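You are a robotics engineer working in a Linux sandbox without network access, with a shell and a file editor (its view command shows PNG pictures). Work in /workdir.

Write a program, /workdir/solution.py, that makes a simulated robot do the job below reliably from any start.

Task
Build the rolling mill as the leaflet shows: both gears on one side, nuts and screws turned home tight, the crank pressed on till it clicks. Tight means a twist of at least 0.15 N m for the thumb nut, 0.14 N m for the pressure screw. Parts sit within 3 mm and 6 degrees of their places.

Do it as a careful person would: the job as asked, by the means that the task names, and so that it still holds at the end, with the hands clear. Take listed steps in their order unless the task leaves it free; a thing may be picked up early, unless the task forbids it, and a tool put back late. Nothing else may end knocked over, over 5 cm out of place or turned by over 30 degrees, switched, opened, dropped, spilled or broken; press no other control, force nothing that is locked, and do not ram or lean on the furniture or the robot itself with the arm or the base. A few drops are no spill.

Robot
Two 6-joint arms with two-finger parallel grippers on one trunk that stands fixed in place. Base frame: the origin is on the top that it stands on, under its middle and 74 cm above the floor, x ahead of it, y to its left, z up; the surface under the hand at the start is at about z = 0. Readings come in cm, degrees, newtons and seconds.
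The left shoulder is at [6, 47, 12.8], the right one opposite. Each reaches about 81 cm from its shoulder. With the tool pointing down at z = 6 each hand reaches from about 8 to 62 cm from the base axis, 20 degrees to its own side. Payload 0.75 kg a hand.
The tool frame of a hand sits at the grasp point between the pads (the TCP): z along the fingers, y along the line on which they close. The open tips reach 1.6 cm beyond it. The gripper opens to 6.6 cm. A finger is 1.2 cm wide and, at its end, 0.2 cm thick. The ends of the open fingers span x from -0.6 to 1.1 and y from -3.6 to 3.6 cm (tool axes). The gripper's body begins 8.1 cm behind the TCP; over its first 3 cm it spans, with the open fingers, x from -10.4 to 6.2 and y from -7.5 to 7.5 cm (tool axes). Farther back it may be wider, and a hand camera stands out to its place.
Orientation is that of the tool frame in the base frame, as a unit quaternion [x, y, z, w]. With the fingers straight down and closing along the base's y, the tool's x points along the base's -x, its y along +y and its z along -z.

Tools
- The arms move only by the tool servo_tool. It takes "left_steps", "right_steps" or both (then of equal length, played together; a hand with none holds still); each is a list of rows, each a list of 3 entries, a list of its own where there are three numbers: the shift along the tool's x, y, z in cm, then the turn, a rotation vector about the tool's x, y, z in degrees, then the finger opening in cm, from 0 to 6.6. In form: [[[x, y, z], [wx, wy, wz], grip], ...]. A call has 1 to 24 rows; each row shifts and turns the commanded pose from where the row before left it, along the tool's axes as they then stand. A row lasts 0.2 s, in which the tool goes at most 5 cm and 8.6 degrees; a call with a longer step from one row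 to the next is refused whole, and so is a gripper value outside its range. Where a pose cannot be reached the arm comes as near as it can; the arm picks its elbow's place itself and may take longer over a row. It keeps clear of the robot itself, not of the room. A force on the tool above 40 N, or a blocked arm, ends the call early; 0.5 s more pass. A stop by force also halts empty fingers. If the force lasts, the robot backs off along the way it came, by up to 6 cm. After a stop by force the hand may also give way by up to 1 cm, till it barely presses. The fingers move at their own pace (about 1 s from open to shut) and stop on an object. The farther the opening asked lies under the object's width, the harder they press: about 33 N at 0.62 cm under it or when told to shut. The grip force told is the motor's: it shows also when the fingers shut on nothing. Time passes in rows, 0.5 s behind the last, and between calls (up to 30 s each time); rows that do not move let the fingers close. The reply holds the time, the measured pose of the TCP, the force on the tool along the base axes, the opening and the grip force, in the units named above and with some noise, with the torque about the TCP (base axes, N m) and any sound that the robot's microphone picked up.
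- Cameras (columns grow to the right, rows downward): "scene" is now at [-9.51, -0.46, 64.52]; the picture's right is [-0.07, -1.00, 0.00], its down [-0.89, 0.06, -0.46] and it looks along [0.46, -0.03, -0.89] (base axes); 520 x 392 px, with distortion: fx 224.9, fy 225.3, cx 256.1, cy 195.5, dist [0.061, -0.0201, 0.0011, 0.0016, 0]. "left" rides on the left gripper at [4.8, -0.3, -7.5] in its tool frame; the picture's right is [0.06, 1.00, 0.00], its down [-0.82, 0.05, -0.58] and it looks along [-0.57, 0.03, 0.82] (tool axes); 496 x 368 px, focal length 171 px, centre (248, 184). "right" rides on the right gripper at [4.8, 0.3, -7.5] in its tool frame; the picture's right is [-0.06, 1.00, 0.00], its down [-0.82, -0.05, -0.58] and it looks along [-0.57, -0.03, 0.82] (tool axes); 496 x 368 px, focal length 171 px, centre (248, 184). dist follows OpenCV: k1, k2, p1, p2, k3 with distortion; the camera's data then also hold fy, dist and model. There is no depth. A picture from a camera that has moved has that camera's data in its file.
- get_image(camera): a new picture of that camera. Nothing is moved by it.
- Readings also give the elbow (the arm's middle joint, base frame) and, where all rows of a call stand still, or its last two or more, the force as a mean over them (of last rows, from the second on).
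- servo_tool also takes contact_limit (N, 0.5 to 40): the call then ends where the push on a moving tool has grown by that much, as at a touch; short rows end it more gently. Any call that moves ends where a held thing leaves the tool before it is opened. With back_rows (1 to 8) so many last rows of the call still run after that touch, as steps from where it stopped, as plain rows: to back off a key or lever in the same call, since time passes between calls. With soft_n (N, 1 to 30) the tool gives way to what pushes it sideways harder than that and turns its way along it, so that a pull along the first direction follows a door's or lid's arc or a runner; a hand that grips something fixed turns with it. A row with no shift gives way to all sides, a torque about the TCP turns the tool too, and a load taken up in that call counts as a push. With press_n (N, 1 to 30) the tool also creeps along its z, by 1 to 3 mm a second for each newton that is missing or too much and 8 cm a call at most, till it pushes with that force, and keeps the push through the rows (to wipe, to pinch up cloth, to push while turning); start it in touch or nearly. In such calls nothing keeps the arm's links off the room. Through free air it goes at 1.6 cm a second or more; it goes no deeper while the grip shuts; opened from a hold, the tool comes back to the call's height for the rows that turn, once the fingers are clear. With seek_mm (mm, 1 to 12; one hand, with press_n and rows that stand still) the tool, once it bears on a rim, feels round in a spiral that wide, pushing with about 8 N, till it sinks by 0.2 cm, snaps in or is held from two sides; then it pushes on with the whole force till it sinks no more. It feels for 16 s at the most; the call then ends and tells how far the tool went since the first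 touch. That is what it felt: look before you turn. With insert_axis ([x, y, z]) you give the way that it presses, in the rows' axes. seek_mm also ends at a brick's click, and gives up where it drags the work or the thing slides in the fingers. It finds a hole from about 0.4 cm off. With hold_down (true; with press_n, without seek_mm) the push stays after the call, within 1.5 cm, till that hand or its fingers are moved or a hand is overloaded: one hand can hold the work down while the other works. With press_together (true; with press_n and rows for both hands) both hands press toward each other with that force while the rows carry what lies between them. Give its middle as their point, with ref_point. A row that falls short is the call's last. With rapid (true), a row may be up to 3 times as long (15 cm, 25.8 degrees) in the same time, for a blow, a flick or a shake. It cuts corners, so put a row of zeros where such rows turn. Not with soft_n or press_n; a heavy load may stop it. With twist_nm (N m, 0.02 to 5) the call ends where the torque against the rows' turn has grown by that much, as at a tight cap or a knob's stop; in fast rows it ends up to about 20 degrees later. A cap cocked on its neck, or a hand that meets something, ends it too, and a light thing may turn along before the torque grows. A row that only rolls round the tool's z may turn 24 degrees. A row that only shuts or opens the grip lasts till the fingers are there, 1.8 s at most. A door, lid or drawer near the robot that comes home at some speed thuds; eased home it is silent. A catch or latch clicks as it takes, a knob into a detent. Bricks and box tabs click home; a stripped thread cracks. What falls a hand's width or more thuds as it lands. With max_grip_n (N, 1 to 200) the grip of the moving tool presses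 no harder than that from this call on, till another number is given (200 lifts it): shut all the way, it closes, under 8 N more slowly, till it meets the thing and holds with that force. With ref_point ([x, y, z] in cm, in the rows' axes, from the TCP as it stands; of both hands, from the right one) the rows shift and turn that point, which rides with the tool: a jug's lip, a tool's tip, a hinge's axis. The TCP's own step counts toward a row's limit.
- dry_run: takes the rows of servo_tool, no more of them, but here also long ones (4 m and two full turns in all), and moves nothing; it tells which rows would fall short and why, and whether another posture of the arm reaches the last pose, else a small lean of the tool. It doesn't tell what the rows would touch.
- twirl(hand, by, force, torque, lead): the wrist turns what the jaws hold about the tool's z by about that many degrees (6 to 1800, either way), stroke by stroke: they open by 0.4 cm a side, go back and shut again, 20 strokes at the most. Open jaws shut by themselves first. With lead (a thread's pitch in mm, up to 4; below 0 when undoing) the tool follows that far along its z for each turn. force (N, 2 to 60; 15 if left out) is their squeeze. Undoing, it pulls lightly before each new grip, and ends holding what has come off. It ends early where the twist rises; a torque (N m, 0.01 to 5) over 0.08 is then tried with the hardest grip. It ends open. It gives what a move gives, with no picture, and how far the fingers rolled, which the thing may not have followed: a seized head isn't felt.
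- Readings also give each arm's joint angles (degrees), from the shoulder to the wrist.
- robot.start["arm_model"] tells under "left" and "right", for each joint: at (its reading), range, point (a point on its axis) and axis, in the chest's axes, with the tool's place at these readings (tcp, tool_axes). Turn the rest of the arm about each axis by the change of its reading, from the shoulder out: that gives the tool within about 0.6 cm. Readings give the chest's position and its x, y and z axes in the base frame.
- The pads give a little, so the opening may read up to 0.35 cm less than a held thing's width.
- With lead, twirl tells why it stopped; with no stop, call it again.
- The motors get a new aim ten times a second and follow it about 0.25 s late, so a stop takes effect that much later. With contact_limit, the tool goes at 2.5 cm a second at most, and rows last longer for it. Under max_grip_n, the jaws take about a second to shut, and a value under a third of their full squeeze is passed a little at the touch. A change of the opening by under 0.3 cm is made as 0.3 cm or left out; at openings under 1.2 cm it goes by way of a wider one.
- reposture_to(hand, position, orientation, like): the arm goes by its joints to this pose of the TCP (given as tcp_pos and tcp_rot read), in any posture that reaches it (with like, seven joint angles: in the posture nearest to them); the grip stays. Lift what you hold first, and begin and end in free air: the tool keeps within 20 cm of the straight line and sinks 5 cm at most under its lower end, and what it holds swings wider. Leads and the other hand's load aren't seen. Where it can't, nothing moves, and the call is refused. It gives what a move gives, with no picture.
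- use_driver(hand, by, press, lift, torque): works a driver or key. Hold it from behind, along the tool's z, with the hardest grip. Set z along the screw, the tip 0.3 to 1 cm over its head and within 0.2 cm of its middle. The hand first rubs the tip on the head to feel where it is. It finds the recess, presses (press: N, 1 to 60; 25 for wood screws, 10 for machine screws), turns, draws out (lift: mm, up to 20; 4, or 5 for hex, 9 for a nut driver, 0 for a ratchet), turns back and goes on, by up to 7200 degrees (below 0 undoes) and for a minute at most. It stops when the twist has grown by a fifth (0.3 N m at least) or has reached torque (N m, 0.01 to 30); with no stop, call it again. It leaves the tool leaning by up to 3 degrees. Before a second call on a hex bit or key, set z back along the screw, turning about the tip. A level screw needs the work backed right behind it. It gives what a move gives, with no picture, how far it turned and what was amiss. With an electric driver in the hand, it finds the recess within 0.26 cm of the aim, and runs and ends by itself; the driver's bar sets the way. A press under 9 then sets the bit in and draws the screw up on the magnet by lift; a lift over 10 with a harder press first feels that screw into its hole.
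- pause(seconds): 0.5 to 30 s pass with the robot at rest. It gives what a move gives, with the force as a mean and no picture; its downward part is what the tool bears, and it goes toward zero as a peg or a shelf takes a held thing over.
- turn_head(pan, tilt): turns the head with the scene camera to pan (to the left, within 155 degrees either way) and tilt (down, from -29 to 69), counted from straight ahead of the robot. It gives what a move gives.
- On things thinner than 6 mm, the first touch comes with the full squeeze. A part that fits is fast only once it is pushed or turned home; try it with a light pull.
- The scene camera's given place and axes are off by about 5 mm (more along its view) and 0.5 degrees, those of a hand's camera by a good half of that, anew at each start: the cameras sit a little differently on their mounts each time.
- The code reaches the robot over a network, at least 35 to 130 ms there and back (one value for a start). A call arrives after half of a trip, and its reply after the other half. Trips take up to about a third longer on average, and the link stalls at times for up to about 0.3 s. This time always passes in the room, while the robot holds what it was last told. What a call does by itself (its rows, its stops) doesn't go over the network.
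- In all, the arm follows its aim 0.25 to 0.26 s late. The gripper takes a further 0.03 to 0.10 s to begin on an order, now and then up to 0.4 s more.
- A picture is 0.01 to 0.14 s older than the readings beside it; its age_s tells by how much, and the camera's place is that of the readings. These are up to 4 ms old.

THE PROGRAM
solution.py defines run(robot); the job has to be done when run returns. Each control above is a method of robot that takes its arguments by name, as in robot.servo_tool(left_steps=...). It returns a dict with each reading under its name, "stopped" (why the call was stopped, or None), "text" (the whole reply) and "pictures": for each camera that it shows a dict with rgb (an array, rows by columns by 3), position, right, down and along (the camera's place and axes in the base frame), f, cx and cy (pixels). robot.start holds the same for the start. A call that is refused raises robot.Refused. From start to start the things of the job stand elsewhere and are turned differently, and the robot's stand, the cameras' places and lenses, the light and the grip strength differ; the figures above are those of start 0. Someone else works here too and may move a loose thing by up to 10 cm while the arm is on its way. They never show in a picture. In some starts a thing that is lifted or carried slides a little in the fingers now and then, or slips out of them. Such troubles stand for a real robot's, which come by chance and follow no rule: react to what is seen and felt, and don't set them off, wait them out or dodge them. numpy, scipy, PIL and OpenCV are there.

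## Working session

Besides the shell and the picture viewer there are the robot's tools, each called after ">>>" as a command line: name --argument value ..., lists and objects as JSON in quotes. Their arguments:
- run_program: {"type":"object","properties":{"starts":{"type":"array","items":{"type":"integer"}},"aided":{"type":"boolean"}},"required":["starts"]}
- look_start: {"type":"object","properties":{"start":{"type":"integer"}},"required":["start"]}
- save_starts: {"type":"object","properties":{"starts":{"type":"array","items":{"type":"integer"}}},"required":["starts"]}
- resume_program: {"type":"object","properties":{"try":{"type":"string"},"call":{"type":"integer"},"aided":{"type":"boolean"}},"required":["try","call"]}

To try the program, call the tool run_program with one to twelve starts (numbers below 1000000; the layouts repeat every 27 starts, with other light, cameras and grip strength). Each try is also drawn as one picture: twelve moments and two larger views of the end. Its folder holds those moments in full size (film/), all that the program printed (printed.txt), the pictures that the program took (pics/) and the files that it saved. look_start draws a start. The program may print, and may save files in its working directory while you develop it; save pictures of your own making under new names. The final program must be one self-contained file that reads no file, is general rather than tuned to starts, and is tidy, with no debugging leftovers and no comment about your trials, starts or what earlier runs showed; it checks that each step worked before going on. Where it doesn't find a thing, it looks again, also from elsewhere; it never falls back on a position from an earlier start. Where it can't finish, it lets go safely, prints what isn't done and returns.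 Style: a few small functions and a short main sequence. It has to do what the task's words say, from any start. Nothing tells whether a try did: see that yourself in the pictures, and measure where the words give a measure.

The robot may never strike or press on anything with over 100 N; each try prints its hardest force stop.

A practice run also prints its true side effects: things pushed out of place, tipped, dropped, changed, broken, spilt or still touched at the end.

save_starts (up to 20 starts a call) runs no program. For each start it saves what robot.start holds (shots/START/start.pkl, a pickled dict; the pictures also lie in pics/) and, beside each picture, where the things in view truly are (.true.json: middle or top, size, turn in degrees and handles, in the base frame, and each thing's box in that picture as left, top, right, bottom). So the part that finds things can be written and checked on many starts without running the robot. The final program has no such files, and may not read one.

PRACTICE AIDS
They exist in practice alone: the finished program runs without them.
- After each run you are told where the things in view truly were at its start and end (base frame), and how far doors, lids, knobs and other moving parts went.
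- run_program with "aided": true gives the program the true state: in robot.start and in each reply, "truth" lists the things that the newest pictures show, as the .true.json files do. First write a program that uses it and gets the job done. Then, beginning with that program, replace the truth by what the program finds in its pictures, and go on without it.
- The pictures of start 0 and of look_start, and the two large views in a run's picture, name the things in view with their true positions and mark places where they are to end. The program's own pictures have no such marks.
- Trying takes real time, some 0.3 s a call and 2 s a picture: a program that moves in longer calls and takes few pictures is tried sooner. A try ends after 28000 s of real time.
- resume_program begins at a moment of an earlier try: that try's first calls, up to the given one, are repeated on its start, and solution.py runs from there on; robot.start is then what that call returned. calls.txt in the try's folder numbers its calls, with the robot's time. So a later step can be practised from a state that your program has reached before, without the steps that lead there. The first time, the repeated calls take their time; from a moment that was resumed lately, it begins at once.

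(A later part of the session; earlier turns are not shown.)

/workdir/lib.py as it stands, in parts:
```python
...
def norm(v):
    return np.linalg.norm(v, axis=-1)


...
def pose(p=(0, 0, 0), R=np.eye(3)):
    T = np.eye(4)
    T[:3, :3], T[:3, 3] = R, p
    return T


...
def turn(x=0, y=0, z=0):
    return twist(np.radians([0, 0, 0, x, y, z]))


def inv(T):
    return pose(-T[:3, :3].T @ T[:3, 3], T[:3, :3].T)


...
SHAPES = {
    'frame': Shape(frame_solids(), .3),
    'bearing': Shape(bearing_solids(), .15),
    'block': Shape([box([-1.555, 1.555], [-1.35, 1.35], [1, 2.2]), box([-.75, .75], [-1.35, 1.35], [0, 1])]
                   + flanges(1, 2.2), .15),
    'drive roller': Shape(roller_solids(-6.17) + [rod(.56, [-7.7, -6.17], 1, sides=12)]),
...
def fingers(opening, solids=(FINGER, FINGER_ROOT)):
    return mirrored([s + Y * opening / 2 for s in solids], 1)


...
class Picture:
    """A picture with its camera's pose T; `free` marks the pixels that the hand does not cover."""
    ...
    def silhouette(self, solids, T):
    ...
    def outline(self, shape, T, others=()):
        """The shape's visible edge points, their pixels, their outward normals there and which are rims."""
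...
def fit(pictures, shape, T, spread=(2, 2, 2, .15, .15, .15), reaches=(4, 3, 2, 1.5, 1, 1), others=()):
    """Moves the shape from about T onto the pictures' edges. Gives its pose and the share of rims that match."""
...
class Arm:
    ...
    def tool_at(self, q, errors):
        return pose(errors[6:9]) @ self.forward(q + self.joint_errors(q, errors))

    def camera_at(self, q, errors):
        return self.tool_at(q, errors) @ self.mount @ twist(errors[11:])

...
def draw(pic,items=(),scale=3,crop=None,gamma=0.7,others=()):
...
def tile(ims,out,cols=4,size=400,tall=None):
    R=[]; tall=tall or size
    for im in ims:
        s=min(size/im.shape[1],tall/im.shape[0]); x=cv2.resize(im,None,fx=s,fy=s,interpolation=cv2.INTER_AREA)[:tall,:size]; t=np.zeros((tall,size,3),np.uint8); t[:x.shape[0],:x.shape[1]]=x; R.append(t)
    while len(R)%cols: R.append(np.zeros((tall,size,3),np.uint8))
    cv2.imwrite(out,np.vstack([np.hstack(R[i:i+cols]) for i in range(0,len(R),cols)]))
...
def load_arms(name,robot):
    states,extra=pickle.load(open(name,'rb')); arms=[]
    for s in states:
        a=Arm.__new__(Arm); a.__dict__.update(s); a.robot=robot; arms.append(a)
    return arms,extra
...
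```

>>> run_program --starts '[15,16,17,18,19,20,21,22,23,24,25,26]' --aided true

```text
start 15: the program ran to its end; ended at 105 s after 70 calls; force stops 0; side effects: none; picture: runs/015_start15/film.png
truly, at the start (base frame, cm): bronze bearing middle [5.8, -20.1, 2.5], turned 179.0 degrees; bronze bearing middle [4.8, -26.1, 2.5], turned -103.0 degrees; bronze bearing middle [18.3, -22.3, 2.5], turned 69.0 degrees; bronze bearing middle [23.9, -10.6, 2.1], turned 103.0 degrees; pressure block middle [11.8, -23.0, 1.9], turned -90.0 degrees; pressure block middle [11.8, -29.8, 1.9], turned -90.0 degrees; drive roller middle [6.5, 23.7, 2.9], turned -57.0 degrees; top roller middle [13.0, 24.6, 2.9], turned -61.0 degrees; mill bridge middle [22.0, 23.8, 1.7], turned -91.0 degrees; thumb nut middle [16.1, -14.1, 1.5], turned 9.0 degrees; pressure screw middle [25.8, -16.2, 2.3], turned 64.0 degrees; thumb nut middle [2.7, -34.9, 1.1], turned 4.0 degrees; pressure screw middle [24.0, -22.2, 3.8], turned 90.0 degrees; mill crank middle [21.5, -29.2, 2.0], turned 0.0 degrees; rolling mill leaflet middle [46.7, 0.8, 13.3], turned -97.0 degrees; mill frame middle [17.5, 2.0, 8.9], turned -90.0 degrees
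truly, at the end (base frame, cm): bronze bearing middle [5.8, -20.1, 2.5], turned 179.0 degrees; bronze bearing middle [4.8, -26.1, 2.5], turned -103.0 degrees; bronze bearing middle [18.3, -22.3, 2.5], turned 69.0 degrees; bronze bearing middle [23.9, -10.6, 2.1], turned 103.0 degrees; pressure block middle [11.8, -23.0, 1.9], turned -90.0 degrees; pressure block middle [11.8, -29.8, 1.9], turned -90.0 degrees; drive roller middle [6.5, 23.7, 2.9], turned -57.0 degrees; top roller middle [13.0, 24.6, 2.9], turned -61.0 degrees; mill bridge middle [22.0, 23.8, 1.7], turned -91.0 degrees; thumb nut middle [16.1, -14.1, 1.5], turned 9.0 degrees; pressure screw middle [25.8, -16.2, 2.3], turned 64.0 degrees; thumb nut middle [2.7, -34.9, 1.1], turned 4.0 degrees; pressure screw middle [24.0, -22.2, 3.8], turned 90.0 degrees; mill crank middle [21.5, -29.2, 2.0], turned 0.0 degrees; roller board middle [15.0, 23.8, 1.6], turned -91.0 degrees; fittings board middle [14.5, -23.0, 1.5], turned -90.0 degrees
mount 0.96 mount 0.95 right 0.72 left 0.76 real 42 sim 104.9

start 16: the program ran to its end; ended at 102 s after 70 calls; force stops 0; side effects: none; picture: runs/015_start16/film.png
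truly, at the start (base frame, cm): bronze bearing middle [6.0, -17.1, 2.5], turned -88.0 degrees; bronze bearing middle [6.2, -25.3, 2.5], turned 178.0 degrees; bronze bearing middle [6.4, -30.7, 2.5], turned -88.0 degrees; bronze bearing middle [12.1, -15.3, 2.5], turned -137.0 degrees; pressure block middle [13.2, -26.4, 1.9], turned 146.0 degrees; pressure block middle [12.2, -32.9, 1.9], turned -44.0 degrees; drive roller middle [2.0, 24.5, 2.9], turned -74.0 degrees; top roller middle [8.5, 25.4, 2.9], turned -75.0 degrees; mill bridge middle [18.5, 30.3, 1.7], turned -137.0 degrees; thumb nut middle [0.3, -12.3, 0.7], turned 144.0 degrees; pressure screw middle [24.9, -16.1, 3.8], turned 92.0 degrees; thumb nut middle [19.0, -21.5, 1.5], turned 92.0 degrees; pressure screw middle [25.1, -22.5, 3.8], turned 92.0 degrees; mill crank middle [22.9, -29.6, 2.0], turned 2.0 degrees; fittings board middle [15.7, -23.6, 1.5], turned -88.0 degrees; rolling mill leaflet middle [48.4, 8.5, 13.3], turned -93.0 degrees
truly, at the end (base frame, cm): bronze bearing middle [6.0, -17.1, 2.5], turned -88.0 degrees; bronze bearing middle [6.2, -25.3, 2.5], turned 178.0 degrees; bronze bearing middle [6.4, -30.7, 2.5], turned -88.0 degrees; bronze bearing middle [12.1, -15.3, 2.5], turned -137.0 degrees; pressure block middle [13.2, -26.4, 1.9], turned 146.0 degrees; pressure block middle [12.2, -32.9, 1.9], turned -44.0 degrees; drive roller middle [2.0, 24.5, 2.9], turned -74.0 degrees; top roller middle [8.5, 25.4, 2.9], turned -75.0 degrees; mill bridge middle [18.5, 30.3, 1.7], turned -137.0 degrees; thumb nut middle [0.3, -12.3, 0.7], turned 144.0 degrees; pressure screw middle [24.9, -16.1, 3.8], turned 92.0 degrees; thumb nut middle [19.0, -21.5, 1.5], turned 92.0 degrees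; pressure screw middle [25.1, -22.5, 3.8], turned 92.0 degrees; mill crank middle [22.9, -29.6, 2.0], turned 2.0 degrees; fittings board middle [15.7, -23.6, 1.5], turned -88.0 degrees; roller board middle [10.5, 24.7, 1.6], turned -90.0 degrees
mount 0.92 mount 0.96 right 0.77 left 0.72 real 44 sim 101.7

start 17: the program ran to its end; ended at 110 s after 70 calls; force stops 0; side effects: none; picture: runs/015_start17/film.png
truly, at the start (base frame, cm): bronze bearing middle [8.4, -11.8, 2.4], turned -137.0 degrees; bronze bearing middle [11.1, -28.5, 2.5], turned 92.0 degrees; bronze bearing middle [3.1, -32.4, 2.5], turned 137.0 degrees; bronze bearing middle [0.4, -20.7, 2.2], turned -92.0 degrees; pressure block middle [13.0, -23.7, 1.9], turned 69.0 degrees; pressure block middle [11.7, -35.3, 1.3], turned -155.0 degrees; drive roller middle [3.8, 21.9, 2.9], turned 50.0 degrees; top roller middle [9.7, 24.7, 2.9], turned 39.0 degrees; mill bridge middle [20.7, 19.4, 1.7], turned -161.0 degrees; thumb nut middle [15.8, -17.2, 1.5], turned -154.0 degrees; pressure screw middle [25.4, -12.8, 1.5], turned 113.0 degrees; thumb nut middle [6.3, -21.4, 1.5], turned 111.0 degrees; pressure screw middle [31.4, -24.8, 1.5], turned 111.0 degrees; mill crank middle [21.5, -29.2, 2.0], turned 0.0 degrees; fittings board middle [14.5, -23.0, 1.5], turned -90.0 degrees
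truly, at the end (base frame, cm): bronze bearing middle [8.4, -11.8, 2.4], turned -137.0 degrees; bronze bearing middle [11.1, -28.5, 2.5], turned 92.0 degrees; bronze bearing middle [3.1, -32.4, 2.5], turned 137.0 degrees; bronze bearing middle [0.4, -20.7, 2.2], turned -92.0 degrees; pressure block middle [13.0, -23.7, 1.9], turned 69.0 degrees; pressure block middle [11.7, -35.3, 1.3], turned -155.0 degrees; drive roller middle [3.8, 21.9, 2.9], turned 50.0 degrees; top roller middle [9.7, 24.7, 2.9], turned 39.0 degrees; mill bridge middle [20.7, 19.4, 1.7], turned -161.0 degrees; thumb nut middle [15.8, -17.2, 1.5], turned -154.0 degrees; pressure screw middle [25.4, -12.8, 1.5], turned 113.0 degrees; thumb nut middle [6.3, -21.4, 1.5], turned 111.0 degrees; pressure screw middle [31.4, -24.8, 1.5], turned 111.0 degrees; mill crank middle [21.5, -29.2, 2.0], turned 0.0 degrees; fittings board middle [14.5, -23.0, 1.5], turned -90.0 degrees; roller board middle [11.8, 24.6, 1.6], turned -73.0 degrees
mount 0.94 mount 0.95 right 0.71 left 0.69 real 42 sim 109.9

start 18: the program ran to its end; ended at 105 s after 70 calls; force stops 0; side effects: none; picture: runs/015_start18/film.png
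truly, at the start (base frame, cm): bronze bearing middle [5.8, -15.1, 2.5], turned 40.0 degrees; bronze bearing middle [5.0, -23.0, 2.5], turned -90.0 degrees; bronze bearing middle [13.4, -35.2, 2.1], turned -66.0 degrees; bronze bearing middle [11.8, -16.2, 2.5], turned -90.0 degrees; pressure block middle [11.8, -23.0, 1.9], turned -90.0 degrees; pressure block middle [3.3, -30.2, 1.9], turned 83.0 degrees; drive roller middle [7.6, 22.1, 2.9], turned -46.0 degrees; top roller middle [13.0, 25.8, 2.9], turned -48.0 degrees; mill bridge middle [20.1, 33.9, 1.7], turned 59.0 degrees; thumb nut middle [15.1, -11.6, 1.0], turned 19.0 degrees; pressure screw middle [24.0, -13.5, 2.3], turned 106.0 degrees; thumb nut middle [19.9, -23.1, 1.5], turned -93.0 degrees; pressure screw middle [39.2, -27.9, 1.5], turned 46.0 degrees; mill crank middle [21.5, -29.2, 2.0], turned 0.0 degrees; roller board middle [15.1, 26.1, 1.6], turned -64.0 degrees; fittings board middle [14.5, -23.0, 1.5], turned -90.0 degrees
truly, at the end (base frame, cm): bronze bearing middle [5.8, -15.1, 2.5], turned 40.0 degrees; bronze bearing middle [5.0, -23.0, 2.5], turned -90.0 degrees; bronze bearing middle [13.4, -35.2, 2.1], turned -66.0 degrees; bronze bearing middle [11.8, -16.2, 2.5], turned -90.0 degrees; pressure block middle [11.8, -23.0, 1.9], turned -90.0 degrees; pressure block middle [3.3, -30.2, 1.9], turned 83.0 degrees; drive roller middle [7.6, 22.1, 2.9], turned -46.0 degrees; top roller middle [13.0, 25.8, 2.9], turned -48.0 degrees; mill bridge middle [20.1, 33.9, 1.7], turned 59.0 degrees; thumb nut middle [15.1, -11.6, 1.0], turned 19.0 degrees; pressure screw middle [24.0, -13.5, 2.3], turned 106.0 degrees; thumb nut middle [19.9, -23.1, 1.5], turned -93.0 degrees; pressure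 screw middle [39.2, -27.9, 1.5], turned 46.0 degrees; mill crank middle [21.5, -29.2, 2.0], turned 0.0 degrees; roller board middle [15.1, 26.1, 1.6], turned -64.0 degrees; fittings board middle [14.5, -23.0, 1.5], turned -90.0 degrees
mount 0.93 mount 0.98 right 0.75 left 0.79 real 44 sim 105.2

start 19: the program ran to its end; ended at 103 s after 70 calls; force stops 0; side effects: none; picture: runs/015_start19/film.png
truly, at the start (base frame, cm): bronze bearing middle [2.0, -17.7, 2.5], turned 94.0 degrees; bronze bearing middle [5.1, -24.2, 2.5], turned -87.0 degrees; bronze bearing middle [5.4, -31.0, 2.5], turned -87.0 degrees; bronze bearing middle [10.9, -13.6, 2.5], turned -87.0 degrees; pressure block middle [10.2, -22.4, 1.9], turned 163.0 degrees; pressure block middle [11.0, -30.0, 1.9], turned 67.0 degrees; drive roller middle [6.1, 24.2, 2.9], turned -40.0 degrees; top roller middle [12.1, 26.9, 2.9], turned -44.0 degrees; mill bridge middle [21.0, 28.8, 1.7], turned -74.0 degrees; thumb nut middle [4.5, -12.7, 1.0], turned 17.0 degrees; pressure screw middle [23.7, -16.0, 3.8], turned 93.0 degrees; thumb nut middle [17.9, -21.5, 1.5], turned 93.0 degrees; pressure screw middle [24.0, -22.4, 3.8], turned 93.0 degrees; mill crank middle [21.9, -29.6, 2.0], turned 3.0 degrees; fittings board middle [14.6, -23.7, 1.5], turned -87.0 degrees; roller board middle [14.2, 26.8, 1.6], turned -74.0 degrees
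truly, at the end (base frame, cm): bronze bearing middle [2.0, -17.7, 2.5], turned 94.0 degrees; bronze bearing middle [5.1, -24.2, 2.5], turned -87.0 degrees; bronze bearing middle [5.4, -31.0, 2.5], turned -87.0 degrees; bronze bearing middle [10.9, -13.6, 2.5], turned -87.0 degrees; pressure block middle [10.2, -22.4, 1.9], turned 163.0 degrees; pressure block middle [11.0, -30.0, 1.9], turned 67.0 degrees; drive roller middle [6.1, 24.2, 2.9], turned -40.0 degrees; top roller middle [12.1, 26.9, 2.9], turned -44.0 degrees; mill bridge middle [21.0, 28.8, 1.7], turned -74.0 degrees; thumb nut middle [4.5, -12.7, 1.0], turned 17.0 degrees; pressure screw middle [23.7, -16.0, 3.8], turned 93.0 degrees; thumb nut middle [17.9, -21.5, 1.5], turned 93.0 degrees; pressure screw middle [24.0, -22.4, 3.8], turned 93.0 degrees; mill crank middle [21.9, -29.6, 2.0], turned 3.0 degrees; fittings board middle [14.6, -23.7, 1.5], turned -87.0 degrees; roller board middle [14.2, 26.8, 1.6], turned -74.0 degrees
mount 0.97 mount 0.98 right 0.78 left 0.75 real 45 sim 103.3

start 20: the program ran to its end; ended at 106 s after 70 calls; force stops 0; side effects: none; picture: runs/015_start20/film.png
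truly, at the start (base frame, cm): bronze bearing middle [0.9, -16.5, 2.2], turned -6.0 degrees; bronze bearing middle [6.9, -24.7, 2.5], turned -83.0 degrees; bronze bearing middle [5.1, -29.8, 2.5], turned 67.0 degrees; bronze bearing middle [17.4, -13.1, 2.5], turned 86.0 degrees; pressure block middle [13.6, -23.8, 1.9], turned -83.0 degrees; pressure block middle [15.1, -33.5, 1.9], turned -41.0 degrees; drive roller middle [3.3, 20.1, 2.9], turned -63.0 degrees; top roller middle [9.6, 22.0, 2.9], turned -65.0 degrees; mill bridge middle [19.0, 27.0, 1.7], turned -104.0 degrees; thumb nut middle [8.3, -20.1, 1.5], turned 4.0 degrees; pressure screw middle [24.9, -15.2, 3.8], turned 97.0 degrees; thumb nut middle [19.4, -21.1, 1.5], turned 97.0 degrees; pressure screw middle [25.6, -21.6, 3.8], turned 97.0 degrees; mill crank middle [24.0, -28.9, 2.0], turned 7.0 degrees; fittings board middle [16.3, -23.5, 1.5], turned -83.0 degrees
truly, at the end (base frame, cm): bronze bearing middle [0.9, -16.5, 2.2], turned -6.0 degrees; bronze bearing middle [6.9, -24.7, 2.5], turned -83.0 degrees; bronze bearing middle [5.1, -29.8, 2.5], turned 67.0 degrees; bronze bearing middle [17.4, -13.1, 2.5], turned 86.0 degrees; pressure block middle [13.6, -23.8, 1.9], turned -83.0 degrees; pressure block middle [15.1, -33.5, 1.9], turned -41.0 degrees; drive roller middle [3.3, 20.1, 2.9], turned -63.0 degrees; top roller middle [9.6, 22.0, 2.9], turned -65.0 degrees; mill bridge middle [19.0, 27.0, 1.7], turned -104.0 degrees; thumb nut middle [8.3, -20.1, 1.5], turned 4.0 degrees; pressure screw middle [24.9, -15.2, 3.8], turned 97.0 degrees; thumb nut middle [19.4, -21.1, 1.5], turned 97.0 degrees; pressure screw middle [25.6, -21.6, 3.8], turned 97.0 degrees; mill crank middle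 [24.0, -28.9, 2.0], turned 7.0 degrees; fittings board middle [16.3, -23.5, 1.5], turned -83.0 degrees; roller board middle [11.7, 21.5, 1.6], turned -82.0 degrees
mount 0.97 mount 0.98 right 0.76 left 0.79 real 41 sim 105.8

start 21: the program ran to its end; ended at 116 s after 70 calls; force stops 0; side effects: none; picture: runs/015_start21/film.png
truly, at the start (base frame, cm): bronze bearing middle [1.8, -19.9, 2.5], turned 110.0 degrees; bronze bearing middle [3.3, -25.4, 2.5], turned 149.0 degrees; bronze bearing middle [4.9, -33.7, 2.5], turned 57.0 degrees; bronze bearing middle [11.3, -10.4, 1.3], turned -89.0 degrees; pressure block middle [9.0, -23.5, 1.9], turned 104.0 degrees; pressure block middle [13.6, -31.6, 1.9], turned -158.0 degrees; drive roller middle [4.5, 20.0, 2.9], turned -72.0 degrees; top roller middle [10.9, 21.2, 2.9], turned -74.0 degrees; mill bridge middle [20.7, 27.0, 1.7], turned 78.0 degrees; thumb nut middle [18.9, -16.7, 1.5], turned 133.0 degrees; pressure screw middle [23.8, -16.3, 3.8], turned 92.0 degrees; thumb nut middle [17.9, -21.7, 1.5], turned 92.0 degrees; pressure screw middle [24.1, -22.7, 3.8], turned 92.0 degrees; mill crank middle [21.8, -29.9, 2.0], turned 2.0 degrees; fittings board middle [14.6, -23.9, 1.5], turned -88.0 degrees; roller board middle [13.0, 20.6, 1.6], turned -88.0 degrees
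truly, at the end (base frame, cm): bronze bearing middle [1.8, -19.9, 2.5], turned 110.0 degrees; bronze bearing middle [3.3, -25.4, 2.5], turned 149.0 degrees; bronze bearing middle [4.9, -33.7, 2.5], turned 57.0 degrees; bronze bearing middle [11.3, -10.4, 1.3], turned -89.0 degrees; pressure block middle [9.0, -23.5, 1.9], turned 104.0 degrees; pressure block middle [13.6, -31.6, 1.9], turned -158.0 degrees; drive roller middle [4.5, 20.0, 2.9], turned -72.0 degrees; top roller middle [10.9, 21.2, 2.9], turned -74.0 degrees; mill bridge middle [20.7, 27.0, 1.7], turned 78.0 degrees; thumb nut middle [18.9, -16.7, 1.5], turned 133.0 degrees; pressure screw middle [23.8, -16.3, 3.8], turned 92.0 degrees; thumb nut middle [17.9, -21.7, 1.5], turned 92.0 degrees; pressure screw middle [24.1, -22.7, 3.8], turned 92.0 degrees; mill crank middle [21.8, -29.9, 2.0], turned 2.0 degrees; fittings board middle [14.6, -23.9, 1.5], turned -88.0 degrees; roller board middle [13.0, 20.6, 1.6], turned -88.0 degrees
mount 0.93 mount 0.98 right 0.58 left 0.64 real 54 sim 115.8

start 22: the program ran to its end; ended at 109 s after 70 calls; force stops 0; side effects: none; picture: runs/015_start22/film.png
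truly, at the start (base frame, cm): bronze bearing middle [3.7, -13.0, 2.5], turned -146.0 degrees; bronze bearing middle [9.7, -21.3, 2.5], turned 114.0 degrees; bronze bearing middle [5.3, -27.4, 2.5], turned -179.0 degrees; bronze bearing middle [12.7, -12.8, 2.5], turned 51.0 degrees; pressure block middle [12.3, -28.0, 1.9], turned 6.0 degrees; pressure block middle [9.5, -34.9, 1.1], turned -84.0 degrees; drive roller middle [3.2, 21.5, 2.9], turned -54.0 degrees; top roller middle [9.1, 24.3, 2.9], turned -56.0 degrees; mill bridge middle [17.7, 30.8, 1.7], turned -155.0 degrees; thumb nut middle [3.2, -19.1, 1.5], turned 105.0 degrees; pressure screw middle [25.5, -15.5, 3.8], turned 90.0 degrees; thumb nut middle [15.9, -22.3, 1.5], turned 76.0 degrees; pressure screw middle [25.5, -21.9, 3.8], turned 90.0 degrees; mill crank middle [23.0, -28.9, 2.0], turned 0.0 degrees; fittings board middle [16.0, -22.7, 1.5], turned -90.0 degrees
truly, at the end (base frame, cm): bronze bearing middle [3.7, -13.0, 2.5], turned -146.0 degrees; bronze bearing middle [9.7, -21.3, 2.5], turned 114.0 degrees; bronze bearing middle [5.3, -27.4, 2.5], turned -179.0 degrees; bronze bearing middle [12.7, -12.8, 2.5], turned 51.0 degrees; pressure block middle [12.3, -28.0, 1.9], turned 6.0 degrees; pressure block middle [9.5, -34.9, 1.1], turned -84.0 degrees; drive roller middle [3.2, 21.5, 2.9], turned -54.0 degrees; top roller middle [9.1, 24.3, 2.9], turned -56.0 degrees; mill bridge middle [17.7, 30.8, 1.7], turned -155.0 degrees; thumb nut middle [3.2, -19.1, 1.5], turned 105.0 degrees; pressure screw middle [25.5, -15.5, 3.8], turned 90.0 degrees; thumb nut middle [15.9, -22.3, 1.5], turned 76.0 degrees; pressure screw middle [25.5, -21.9, 3.8], turned 90.0 degrees; mill crank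 middle [23.0, -28.9, 2.0], turned 0.0 degrees; fittings board middle [16.0, -22.7, 1.5], turned -90.0 degrees; roller board middle [11.2, 24.3, 1.6], turned -72.0 degrees
mount 0.94 mount 0.99 right 0.74 left 0.72 real 47 sim 108.5

start 23: the program ran to its end; ended at 105 s after 70 calls; force stops 0; side effects: none; picture: runs/015_start23/film.png
truly, at the start (base frame, cm): bronze bearing middle [-0.3, -32.7, 2.1], turned -11.0 degrees; bronze bearing middle [3.8, -23.9, 2.5], turned -147.0 degrees; bronze bearing middle [18.9, -21.6, 2.5], turned 27.0 degrees; bronze bearing middle [18.1, -14.0, 2.5], turned 60.0 degrees; pressure block middle [11.1, -21.1, 1.9], turned 29.0 degrees; pressure block middle [6.6, -31.7, 1.9], turned 15.0 degrees; drive roller middle [6.6, 24.7, 2.9], turned -78.0 degrees; top roller middle [13.2, 25.3, 2.9], turned -79.0 degrees; mill bridge middle [23.7, 33.7, 1.7], turned -84.0 degrees; thumb nut middle [10.2, -11.0, 1.1], turned -172.0 degrees; pressure screw middle [37.9, -23.1, 1.5], turned 112.0 degrees; thumb nut middle [9.3, -25.9, 1.5], turned 88.0 degrees; pressure screw middle [24.5, -19.9, 1.8], turned 135.0 degrees; mill crank middle [21.5, -29.2, 2.0], turned 0.0 degrees; roller board middle [15.1, 24.5, 1.6], turned -93.0 degrees; fittings board middle [14.5, -23.0, 1.5], turned -90.0 degrees
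truly, at the end (base frame, cm): bronze bearing middle [-0.3, -32.7, 2.1], turned -11.0 degrees; bronze bearing middle [3.8, -23.9, 2.5], turned -147.0 degrees; bronze bearing middle [18.9, -21.6, 2.5], turned 27.0 degrees; bronze bearing middle [18.1, -14.0, 2.5], turned 60.0 degrees; pressure block middle [11.1, -21.1, 1.9], turned 29.0 degrees; pressure block middle [6.6, -31.7, 1.9], turned 15.0 degrees; drive roller middle [6.6, 24.7, 2.9], turned -78.0 degrees; top roller middle [13.2, 25.3, 2.9], turned -79.0 degrees; mill bridge middle [23.7, 33.7, 1.7], turned -84.0 degrees; thumb nut middle [10.2, -11.0, 1.1], turned -172.0 degrees; pressure screw middle [37.9, -23.1, 1.5], turned 112.0 degrees; thumb nut middle [9.3, -25.9, 1.5], turned 88.0 degrees; pressure screw middle [24.5, -19.9, 1.8], turned 135.0 degrees; mill crank middle [21.5, -29.2, 2.0], turned 0.0 degrees; roller board middle [15.1, 24.5, 1.6], turned -93.0 degrees; fittings board middle [14.5, -23.0, 1.5], turned -90.0 degrees
mount 0.94 mount 0.99 right 0.73 left 0.7 real 45 sim 105.0

start 24: the program ran to its end; ended at 105 s after 70 calls; force stops 0; side effects: none; picture: runs/015_start24/film.png
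truly, at the start (base frame, cm): bronze bearing middle [2.0, -12.6, 2.5], turned -140.0 degrees; bronze bearing middle [5.0, -23.0, 2.5], turned -90.0 degrees; bronze bearing middle [3.4, -30.9, 2.5], turned 175.0 degrees; bronze bearing middle [14.4, -9.4, 1.3], turned -85.0 degrees; pressure block middle [11.8, -23.0, 1.9], turned -90.0 degrees; pressure block middle [12.4, -27.6, 1.9], turned -5.0 degrees; drive roller middle [3.2, 21.9, 2.9], turned -69.0 degrees; top roller middle [9.6, 23.5, 2.9], turned -70.0 degrees; mill bridge middle [18.4, 31.2, 1.7], turned 126.0 degrees; thumb nut middle [17.1, -17.4, 1.5], turned 41.0 degrees; pressure screw middle [22.4, -20.9, 2.3], turned 148.0 degrees; thumb nut middle [7.7, -34.5, 1.0], turned 9.0 degrees; pressure screw middle [43.0, -23.3, 1.5], turned -94.0 degrees; mill crank middle [21.5, -29.2, 2.0], turned 0.0 degrees; rolling mill leaflet middle [46.2, 4.6, 13.3], turned -72.0 degrees; mill frame middle [17.5, 2.0, 8.9], turned -90.0 degrees
truly, at the end (base frame, cm): bronze bearing middle [2.0, -12.6, 2.5], turned -140.0 degrees; bronze bearing middle [5.0, -23.0, 2.5], turned -90.0 degrees; bronze bearing middle [3.4, -30.9, 2.5], turned 175.0 degrees; bronze bearing middle [14.4, -9.4, 1.3], turned -85.0 degrees; pressure block middle [11.8, -23.0, 1.9], turned -90.0 degrees; pressure block middle [12.4, -27.6, 1.9], turned -5.0 degrees; drive roller middle [3.2, 21.9, 2.9], turned -69.0 degrees; top roller middle [9.6, 23.5, 2.9], turned -70.0 degrees; mill bridge middle [18.4, 31.2, 1.7], turned 126.0 degrees; thumb nut middle [17.1, -17.4, 1.5], turned 41.0 degrees; pressure screw middle [22.4, -20.9, 2.3], turned 148.0 degrees; thumb nut middle [7.7, -34.5, 1.0], turned 9.0 degrees; pressure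 screw middle [43.0, -23.3, 1.5], turned -94.0 degrees; mill crank middle [21.5, -29.2, 2.0], turned 0.0 degrees; fittings board middle [14.5, -23.0, 1.5], turned -90.0 degrees; roller board middle [11.7, 23.1, 1.6], turned -84.0 degrees
mount 0.95 mount 0.95 right 0.67 left 0.77 real 45 sim 105.1

start 25: the program ran to its end; ended at 108 s after 70 calls; force stops 0; side effects: none; picture: runs/015_start25/film.png
truly, at the start (base frame, cm): bronze bearing middle [5.5, -17.2, 2.5], turned -88.0 degrees; bronze bearing middle [5.8, -24.0, 2.5], turned -88.0 degrees; bronze bearing middle [5.8, -31.8, 2.5], turned -154.0 degrees; bronze bearing middle [11.9, -13.9, 2.5], turned 3.0 degrees; pressure block middle [12.6, -23.8, 1.9], turned -88.0 degrees; pressure block middle [12.4, -33.5, 1.9], turned 102.0 degrees; drive roller middle [10.1, 22.7, 2.9], turned -57.0 degrees; top roller middle [16.1, 25.5, 2.9], turned -59.0 degrees; mill bridge middle [23.0, 34.3, 1.7], turned 120.0 degrees; thumb nut middle [21.8, -15.3, 1.5], turned 51.0 degrees; pressure screw middle [25.9, -14.4, 1.9], turned 152.0 degrees; thumb nut middle [18.6, -21.5, 1.5], turned 92.0 degrees; pressure screw middle [24.8, -22.5, 3.8], turned 92.0 degrees; mill crank middle [22.5, -29.6, 2.0], turned 2.0 degrees; fittings board middle [15.3, -23.6, 1.5], turned -88.0 degrees; roller board middle [18.2, 25.4, 1.6], turned -74.0 degrees
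truly, at the end (base frame, cm): bronze bearing middle [5.5, -17.2, 2.5], turned -88.0 degrees; bronze bearing middle [5.8, -24.0, 2.5], turned -88.0 degrees; bronze bearing middle [5.8, -31.8, 2.5], turned -154.0 degrees; bronze bearing middle [11.9, -13.9, 2.5], turned 3.0 degrees; pressure block middle [12.6, -23.8, 1.9], turned -88.0 degrees; pressure block middle [12.4, -33.5, 1.9], turned 102.0 degrees; drive roller middle [10.1, 22.7, 2.9], turned -57.0 degrees; top roller middle [16.1, 25.5, 2.9], turned -59.0 degrees; mill bridge middle [23.0, 34.3, 1.7], turned 120.0 degrees; thumb nut middle [21.8, -15.3, 1.5], turned 51.0 degrees; pressure screw middle [25.9, -14.4, 1.9], turned 152.0 degrees; thumb nut middle [18.6, -21.5, 1.5], turned 92.0 degrees; pressure screw middle [24.8, -22.5, 3.8], turned 92.0 degrees; mill crank middle [22.5, -29.6, 2.0], turned 2.0 degrees; roller board middle [18.2, 25.4, 1.6], turned -74.0 degrees; fittings board middle [15.3, -23.6, 1.5], turned -88.0 degrees
mount 0.95 mount 0.94 right 0.64 left 0.75 real 47 sim 107.5

start 26: the program ran to its end; ended at 104 s after 70 calls; force stops 0; side effects: none; picture: runs/015_start26/film.png
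truly, at the start (base frame, cm): bronze bearing middle [3.7, -17.9, 2.5], turned -47.0 degrees; bronze bearing middle [5.0, -23.0, 2.5], turned -90.0 degrees; bronze bearing middle [4.7, -28.6, 2.5], turned 101.0 degrees; bronze bearing middle [13.2, -13.2, 2.5], turned 43.0 degrees; pressure block middle [12.2, -21.2, 1.9], turned -88.0 degrees; pressure block middle [11.8, -29.8, 1.9], turned -90.0 degrees; drive roller middle [5.1, 23.1, 2.9], turned -7.0 degrees; top roller middle [11.7, 23.5, 2.9], turned -23.0 degrees; mill bridge middle [20.7, 16.8, 1.7], turned -68.0 degrees; thumb nut middle [17.9, -15.5, 1.5], turned 90.0 degrees; pressure screw middle [35.7, -25.6, 1.5], turned -118.0 degrees; thumb nut middle [17.9, -21.0, 1.5], turned 90.0 degrees; pressure screw middle [25.6, -21.2, 2.3], turned -78.0 degrees; mill crank middle [21.5, -29.2, 2.0], turned 0.0 degrees; fittings board middle [14.5, -23.0, 1.5], turned -90.0 degrees; roller board middle [13.6, 22.6, 1.6], turned -95.0 degrees
truly, at the end (base frame, cm): bronze bearing middle [3.7, -17.9, 2.5], turned -47.0 degrees; bronze bearing middle [5.0, -23.0, 2.5], turned -90.0 degrees; bronze bearing middle [4.7, -28.6, 2.5], turned 101.0 degrees; bronze bearing middle [13.2, -13.2, 2.5], turned 43.0 degrees; pressure block middle [12.2, -21.2, 1.9], turned -88.0 degrees; pressure block middle [11.8, -29.8, 1.9], turned -90.0 degrees; drive roller middle [5.1, 23.1, 2.9], turned -7.0 degrees; top roller middle [11.7, 23.5, 2.9], turned -23.0 degrees; mill bridge middle [20.7, 16.8, 1.7], turned -68.0 degrees; thumb nut middle [17.9, -15.5, 1.5], turned 90.0 degrees; pressure screw middle [35.7, -25.6, 1.5], turned -118.0 degrees; thumb nut middle [17.9, -21.0, 1.5], turned 90.0 degrees; pressure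 screw middle [25.6, -21.2, 2.3], turned -78.0 degrees; mill crank middle [21.5, -29.2, 2.0], turned 0.0 degrees; fittings board middle [14.5, -23.0, 1.5], turned -90.0 degrees; roller board middle [13.6, 22.6, 1.6], turned -95.0 degrees
mount 0.93 mount 0.97 right 0.71 left 0.7 real 45 sim 104.3
```

```bash
cd /workdir; ls runs | tail -14; du -sh runs; df -h . | tail -1
```

```text
014_start8
014_start9
015_start15
015_start16
015_start17
015_start18
015_start19
015_start20
015_start21
015_start22
015_start23
015_start24
015_start25
015_start26
1.2G	runs
/dev/vda        252G  2.7G   79G   4% /
```

```bash
cd /workdir; cat > data.py <<'EOF'
from lib import *
import glob
def load(n):
    f=glob.glob(f'/workdir/runs/01[345]_start{n}/survey.pkl')[0]
    (L,R),x=load_arms(f,None); A={'left':L,'right':R}; P=[]
    for e in x['log']:
        a=A[e['side']]
        p=Picture(dict(right=X,down=Y,along=Z,position=[0,0,0],rgb=e['rgb'],f=e['f'][0],cx=e['c'][0]+.5,cy=e['c'][1]+.5))
        p.q=e['q']; p.side=e['side']; p.tag=e['tag']; p.T=a.camera_at(p.q,a.errors); p.tool=a.tool_at(p.q,a.errors)
        cov=p.silhouette(fingers(e['opening']),p.T@inv(a.mount)); cov[310:]=1
        p.free=cv2.erode(1-cov,np.ones((5,5),np.uint8),borderValue=0); P.append(p)
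    truth={}
    for tl in [x['start']['truth']]+[e['truth'] for e in x['log']]:
        for t in tl: truth.setdefault((t['name'],tuple(np.round(np.array(t['centre'])/1.5))),t)
    T=[]
    for t in truth.values():
        if not any(u['name']==t['name'] and norm(np.subtract(u['centre'],t['centre']))<1 for u in T): T.append(t)
    return dict(L=L,R=R,P=P,truth=T,start=x['start'],right=[p for p in P if p.side=='right' and p.tag=='survey'],left=[p for p in P if p.side=='left' and p.tag=='survey'])
KIND={'bronze bearing':'bearing','pressure block':'block','drive roller':'drive roller','top roller':'top roller','mill bridge':'bridge','thumb nut':'nut','pressure screw':'screw','mill crank':'crank','mill frame':'frame'}
EOF
cat > t1.py <<'EOF'
from data import *
d=load(14)
for t in d['truth']: print(t)
tile([draw(p,scale=1,gamma=.8) for p in d['right']]+[draw(p,scale=1,gamma=.8) for p in d['left'][:5]],'v/a.png',4,496,368)
EOF
python3 t1.py | cut -c1-200
```

```text
{'name': 'bronze bearing', 'centre': [5.9, -14.1, 2.5], 'size': [2.7, 3.8, 3.4], 'yaw': 65.0, 'tilt': 0, 'foot_top_z': [0.8, 4.2]}
{'name': 'bronze bearing', 'centre': [3.9, -22.3, 2.5], 'size': [2.7, 3.8, 3.4], 'yaw': -130.0, 'tilt': 0, 'foot_top_z': [0.8, 4.2]}
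{'name': 'bronze bearing', 'centre': [5.1, -30.7, 2.5], 'size': [2.7, 3.8, 3.4], 'yaw': -11.0, 'tilt': 0, 'foot_top_z': [0.8, 4.2]}
{'name': 'bronze bearing', 'centre': [11.8, -16.2, 2.5], 'size': [2.7, 3.8, 3.4], 'yaw': -90.0, 'tilt': 0, 'foot_top_z': [0.8, 4.2]}
{'name': 'pressure block', 'centre': [13.2, -22.3, 1.9], 'size': [2.7, 3.8, 2.2], 'yaw': 135.0, 'tilt': 0, 'foot_top_z': [0.8, 3.0]}
{'name': 'pressure block', 'centre': [12.5, -35.0, 1.3], 'size': [2.7, 3.8, 2.2], 'yaw': 162.0, 'tilt': 41, 'foot_top_z': [-0.8, 3.3]}
{'name': 'drive roller', 'centre': [5.2, 20.7, 2.9], 'size': [3.4, 3.4, 14.9], 'yaw': -64.0, 'tilt': 90, 'foot_top_z': [1.2, 4.6]}
{'name': 'top roller', 'centre': [11.4, 22.8, 2.9], 'size': [3.4, 3.4, 13.0], 'yaw': -65.0, 'tilt': 90, 'foot_top_z': [1.2, 4.6]}
{'name': 'mill bridge', 'centre': [19.3, 33.6, 1.7], 'size': [11.0, 7.2, 1.8], 'yaw': 164.0, 'tilt': 8, 'foot_top_z': [0.0, 3.4]}
{'name': 'thumb nut', 'centre': [21.7, -11.7, 1.1], 'size': [2.2, 2.2, 1.4], 'yaw': -29.0, 'tilt': 44, 'foot_top_z': [-0.5, 2.6]}
{'name': 'pressure screw', 'centre': [34.7, -27.5, 1.5], 'size': [3.0, 3.0, 6.0], 'yaw': 2.0, 'tilt': 90, 'foot_top_z': [0.0, 3.0]}
{'name': 'thumb nut', 'centre': [17.9, -21.0, 1.5], 'size': [2.2, 2.2, 1.4], 'yaw': 90.0, 'tilt': 0, 'foot_top_z': [0.8, 2.2]}
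{'name': 'pressure screw', 'centre': [24.8, -20.0, 1.9], 'size': [3.0, 3.0, 6.0], 'yaw': 154.0, 'tilt': 76, 'foot_top_z': [-0.3, 4.0]}
{'name': 'mill crank', 'centre': [21.5, -29.2, 2.0], 'size': [8.4, 2.4, 7.3], 'yaw': 0.0, 'tilt': 90, 'foot_top_z': [0.8, 3.2]}
{'name': 'fittings board', 'centre': [14.5, -23.0, 1.5], 'size': [21.0, 26.0, 3.0], 'yaw': -90.0, 'tilt': 0, 'foot_top_z': [0.0, 3.0]}
{'name': 'rolling mill leaflet', 'centre': [44.4, 10.8, 13.3], 'size': [42.0, 19.3, 26.5], 'yaw': -103.0, 'tilt': 0, 'foot_top_z': [0.0, 26.5]}
{'name': 'roller board', 'centre': [13.5, 22.5, 1.6], 'size': [19.0, 24.0, 3.2], 'yaw': -79.0, 'tilt': 0, 'foot_top_z': [0.0, 3.2]}
{'name': 'mill frame', 'centre': [17.5, 2.0, 8.9], 'size': [13.2, 15.0, 17.8], 'yaw': -90.0, 'tilt': 0, 'foot_top_z': [0.0, 17.8]}
```

View /workdir/v/a.png

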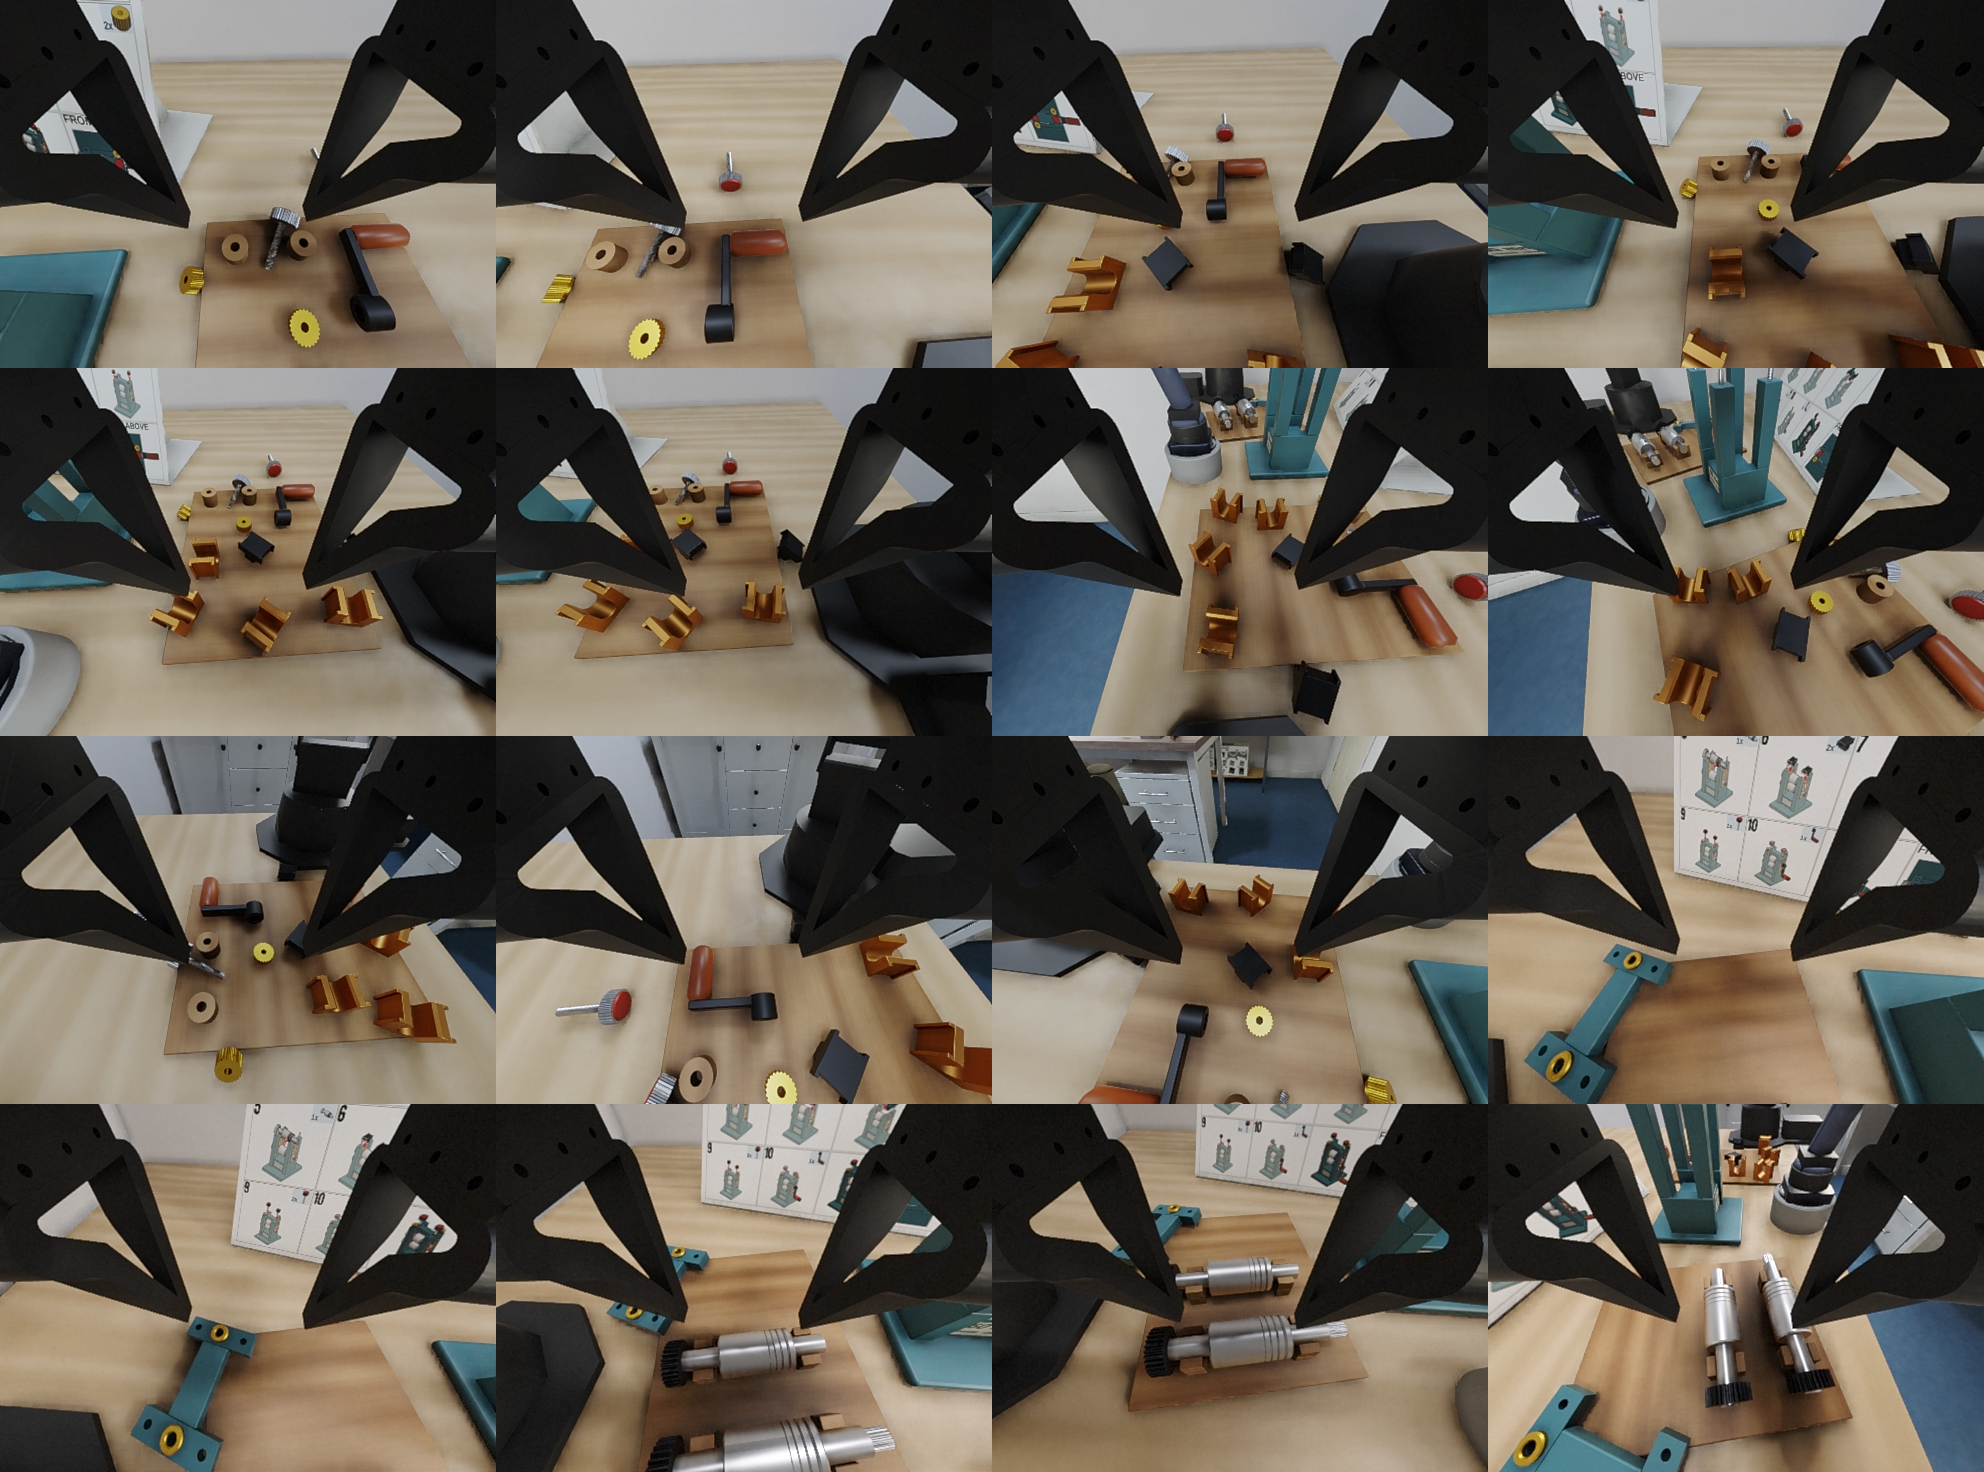

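```bash
cd /workdir; cat > t2.py <<'EOF'
from data import *
import sys
def tpose(t):
    k=KIND.get(t['name'])
    if k in('bearing','block','nut','bridge') and t['tilt']==0:
        return k,pose(t['centre'])@turn(z=t['yaw']+90)@pose(-SHAPES[k].centre)
    return k,None
for n in range(27):
    d=load(n); out=[]; E=[]; S=[]
    for t in d['truth']:
        k,T=tpose(t)
        if k not in('block','nut','bridge') or T is None: continue
        P=d['left' if k=='bridge' else 'right']; P=[p for p in P if norm(p.T[:3,3]-T[:3,3])<27]
        T2,m=fit(P,SHAPES[k],T,(.5,.5,.5,.01,.01,.1 if k!='nut' else .001),(5,4,3,2,1.5,1,1))
        offs=[]
        for p in P:
            pp,uv,nn,rim=p.outline(SHAPES[k],T2)
            if rim.sum()<20: continue
            T3,m3=fit([p],SHAPES[k],T2,(.5,.5,.001,.001,.001,.001),(3,2,1.5,1,1)); offs.append(norm(T3[:3,3]-T2[:3,3]))
        out.append(f"{k[:3]} {(T2[:3,3]-T[:3,3]).round(2)} m{m:.2f} s{np.median(offs):.2f}")
    print(n,' | '.join(out[:1]+out[-2:]))
EOF
time python3 t2.py
```

```text
0 blo [-0.01 -0.14  0.16] m0.63 s0.04 | nut [-0.05 -0.09  0.04] m0.52 s0.04 | nut [-0.03 -0.12  0.19] m0.61 s0.06
1 blo [-0.04 -0.25  0.18] m0.76 s0.01 | nut [-0.05 -0.22  0.15] m0.70 s0.05 | nut [-0.05 -0.19  0.2 ] m0.63 s0.03
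2 blo [ 0.03 -0.22  0.16] m0.68 s0.03 | nut [-0.03 -0.19  0.1 ] m0.60 s0.04 | nut [-0.02 -0.19  0.13] m0.66 s0.05
3 blo [-0.05 -0.34  0.2 ] m0.33 s0.14 | nut [-0.08 -0.25  0.12] m0.50 s0.09 | nut [-0.03 -0.26  0.16] m0.35 s0.09
4 blo [-0.06 -0.04  0.14] m0.72 s0.03 | nut [ 0.02  0.01 -0.19] m0.67 s0.04 | nut [ 0.01 -0.02  0.19] m0.69 s0.04
5 blo [-0.01 -0.15  0.07] m0.68 s0.03 | nut [-0.01 -0.15  0.07] m0.57 s0.03 | nut [-0.01 -0.17  0.12] m0.54 s0.04
6 blo [-0.17 -0.21  0.11] m0.49 s0.08 | nut [-0.16 -0.13  0.09] m0.55 s0.09 | nut [-0.31 -0.28  0.16] m0.47 s0.12
7 blo [ 0.   -0.15  0.14] m0.71 s0.03 | nut [-0.01 -0.12  0.06] m0.66 s0.04 | nut [-0.01 -0.2   0.17] m0.66 s0.05
8 blo [-0.01 -0.18  0.19] m0.62 s0.03 | nut [-0.09 -0.22  0.18] m0.65 s0.02 | nut [-0.1  -0.23  0.25] m0.65 s0.03
9 blo [-0.07 -0.19  0.09] m0.48 s0.07 | nut [-0.08 -0.14  0.09] m0.50 s0.06 | nut [-0.01 -0.13  0.18] m0.58 s0.05
10 blo [ 0.   -0.15  0.09] m0.72 s0.04 | nut [-0.02 -0.13  0.09] m0.62 s0.04 | nut [-0.04 -0.17  0.13] m0.64 s0.04
11 blo [-0.03 -0.02  0.18] m0.70 s0.05 | nut [-0.04 -0.1   0.03] m0.59 s0.03 | nut [-0.   -0.06  0.19] m0.65 s0.04
12 blo [ 0.1  -0.35  0.15] m0.37 s0.07 | bri [-0.13  0.22  0.22] m0.58 s0.10 | nut [ 0.01 -0.3   0.29] m0.55 s0.08
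13 blo [-0.15 -0.25  0.11] m0.32 s0.13 | nut [-0.12 -0.23  0.14] m0.38 s0.12 | nut [-0.18 -0.16  0.25] m0.47 s0.11
14 blo [-0.07 -0.1   0.13] m0.71 s0.04 | blo [-0.07 -0.1   0.13] m0.71 s0.04 | nut [-0.07 -0.12  0.18] m0.63 s0.03
15 blo [-0.03 -0.12  0.16] m0.72 s0.04 | bri [0.07 0.18 0.09] m0.81 s0.04 | nut [-0.03 -0.1   0.12] m0.66 s0.04
16 blo [-0.11 -0.18  0.13] m0.65 s0.03 | nut [-0.04 -0.14 -0.12] m0.59 s0.02 | nut [-0.02 -0.19  0.17] m0.60 s0.04
17 blo [-0.01 -0.2   0.05] m0.67 s0.02 | nut [-0.02 -0.19  0.07] m0.58 s0.02 | nut [-0.04 -0.21  0.07] m0.59 s0.01
18 blo [-0.08 -0.13  0.13] m0.83 s0.03 | bri [-0.12  0.17  0.18] m0.59 s0.04 | nut [-0.07 -0.12  0.16] m0.74 s0.03
19 blo [-0.1  -0.28  0.24] m0.62 s0.08 | bri [-0.    0.21  0.09] m0.70 s0.07 | nut [-0.14 -0.21  0.2 ] m0.51 s0.10
20 blo [-0.01 -0.24  0.16] m0.62 s0.05 | nut [ 0.02 -0.26  0.19] m0.58 s0.04 | nut [-0.02 -0.2   0.17] m0.75 s0.03
21 blo [ 0.06 -0.37  0.15] m0.53 s0.07 | nut [ 0.02 -0.35  0.18] m0.56 s0.04 | nut [ 0.08 -0.41  0.23] m0.58 s0.04
22 blo [ 0.02 -0.11  0.21] m0.74 s0.04 | nut [ 0.02 -0.12  0.19] m0.71 s0.03 | nut [ 0.01 -0.13  0.2 ] m0.68 s0.03
23 blo [-0.03 -0.18  0.12] m0.68 s0.04 | blo [-0.01 -0.19  0.13] m0.62 s0.05 | nut [-0.   -0.16  0.15] m0.64 s0.03
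24 blo [-0.04 -0.14  0.1 ] m0.59 s0.06 | bri [-0.05  0.22  0.11] m0.66 s0.08 | nut [-0.04 -0.11  0.09] m0.57 s0.06
25 blo [-0.06 -0.12  0.14] m0.60 s0.02 | nut [-0.04 -0.13  0.16] m0.61 s0.03 | nut [-0.02 -0.19  0.2 ] m0.68 s0.02
26 blo [-0.04 -0.07  0.17] m0.59 s0.05 | nut [-0.07 -0.08  0.15] m0.64 s0.04 | nut [-0.08 -0.1   0.21] m0.61 s0.07
real	0m16.121s
user	0m16.016s
sys	0m0.221s
```

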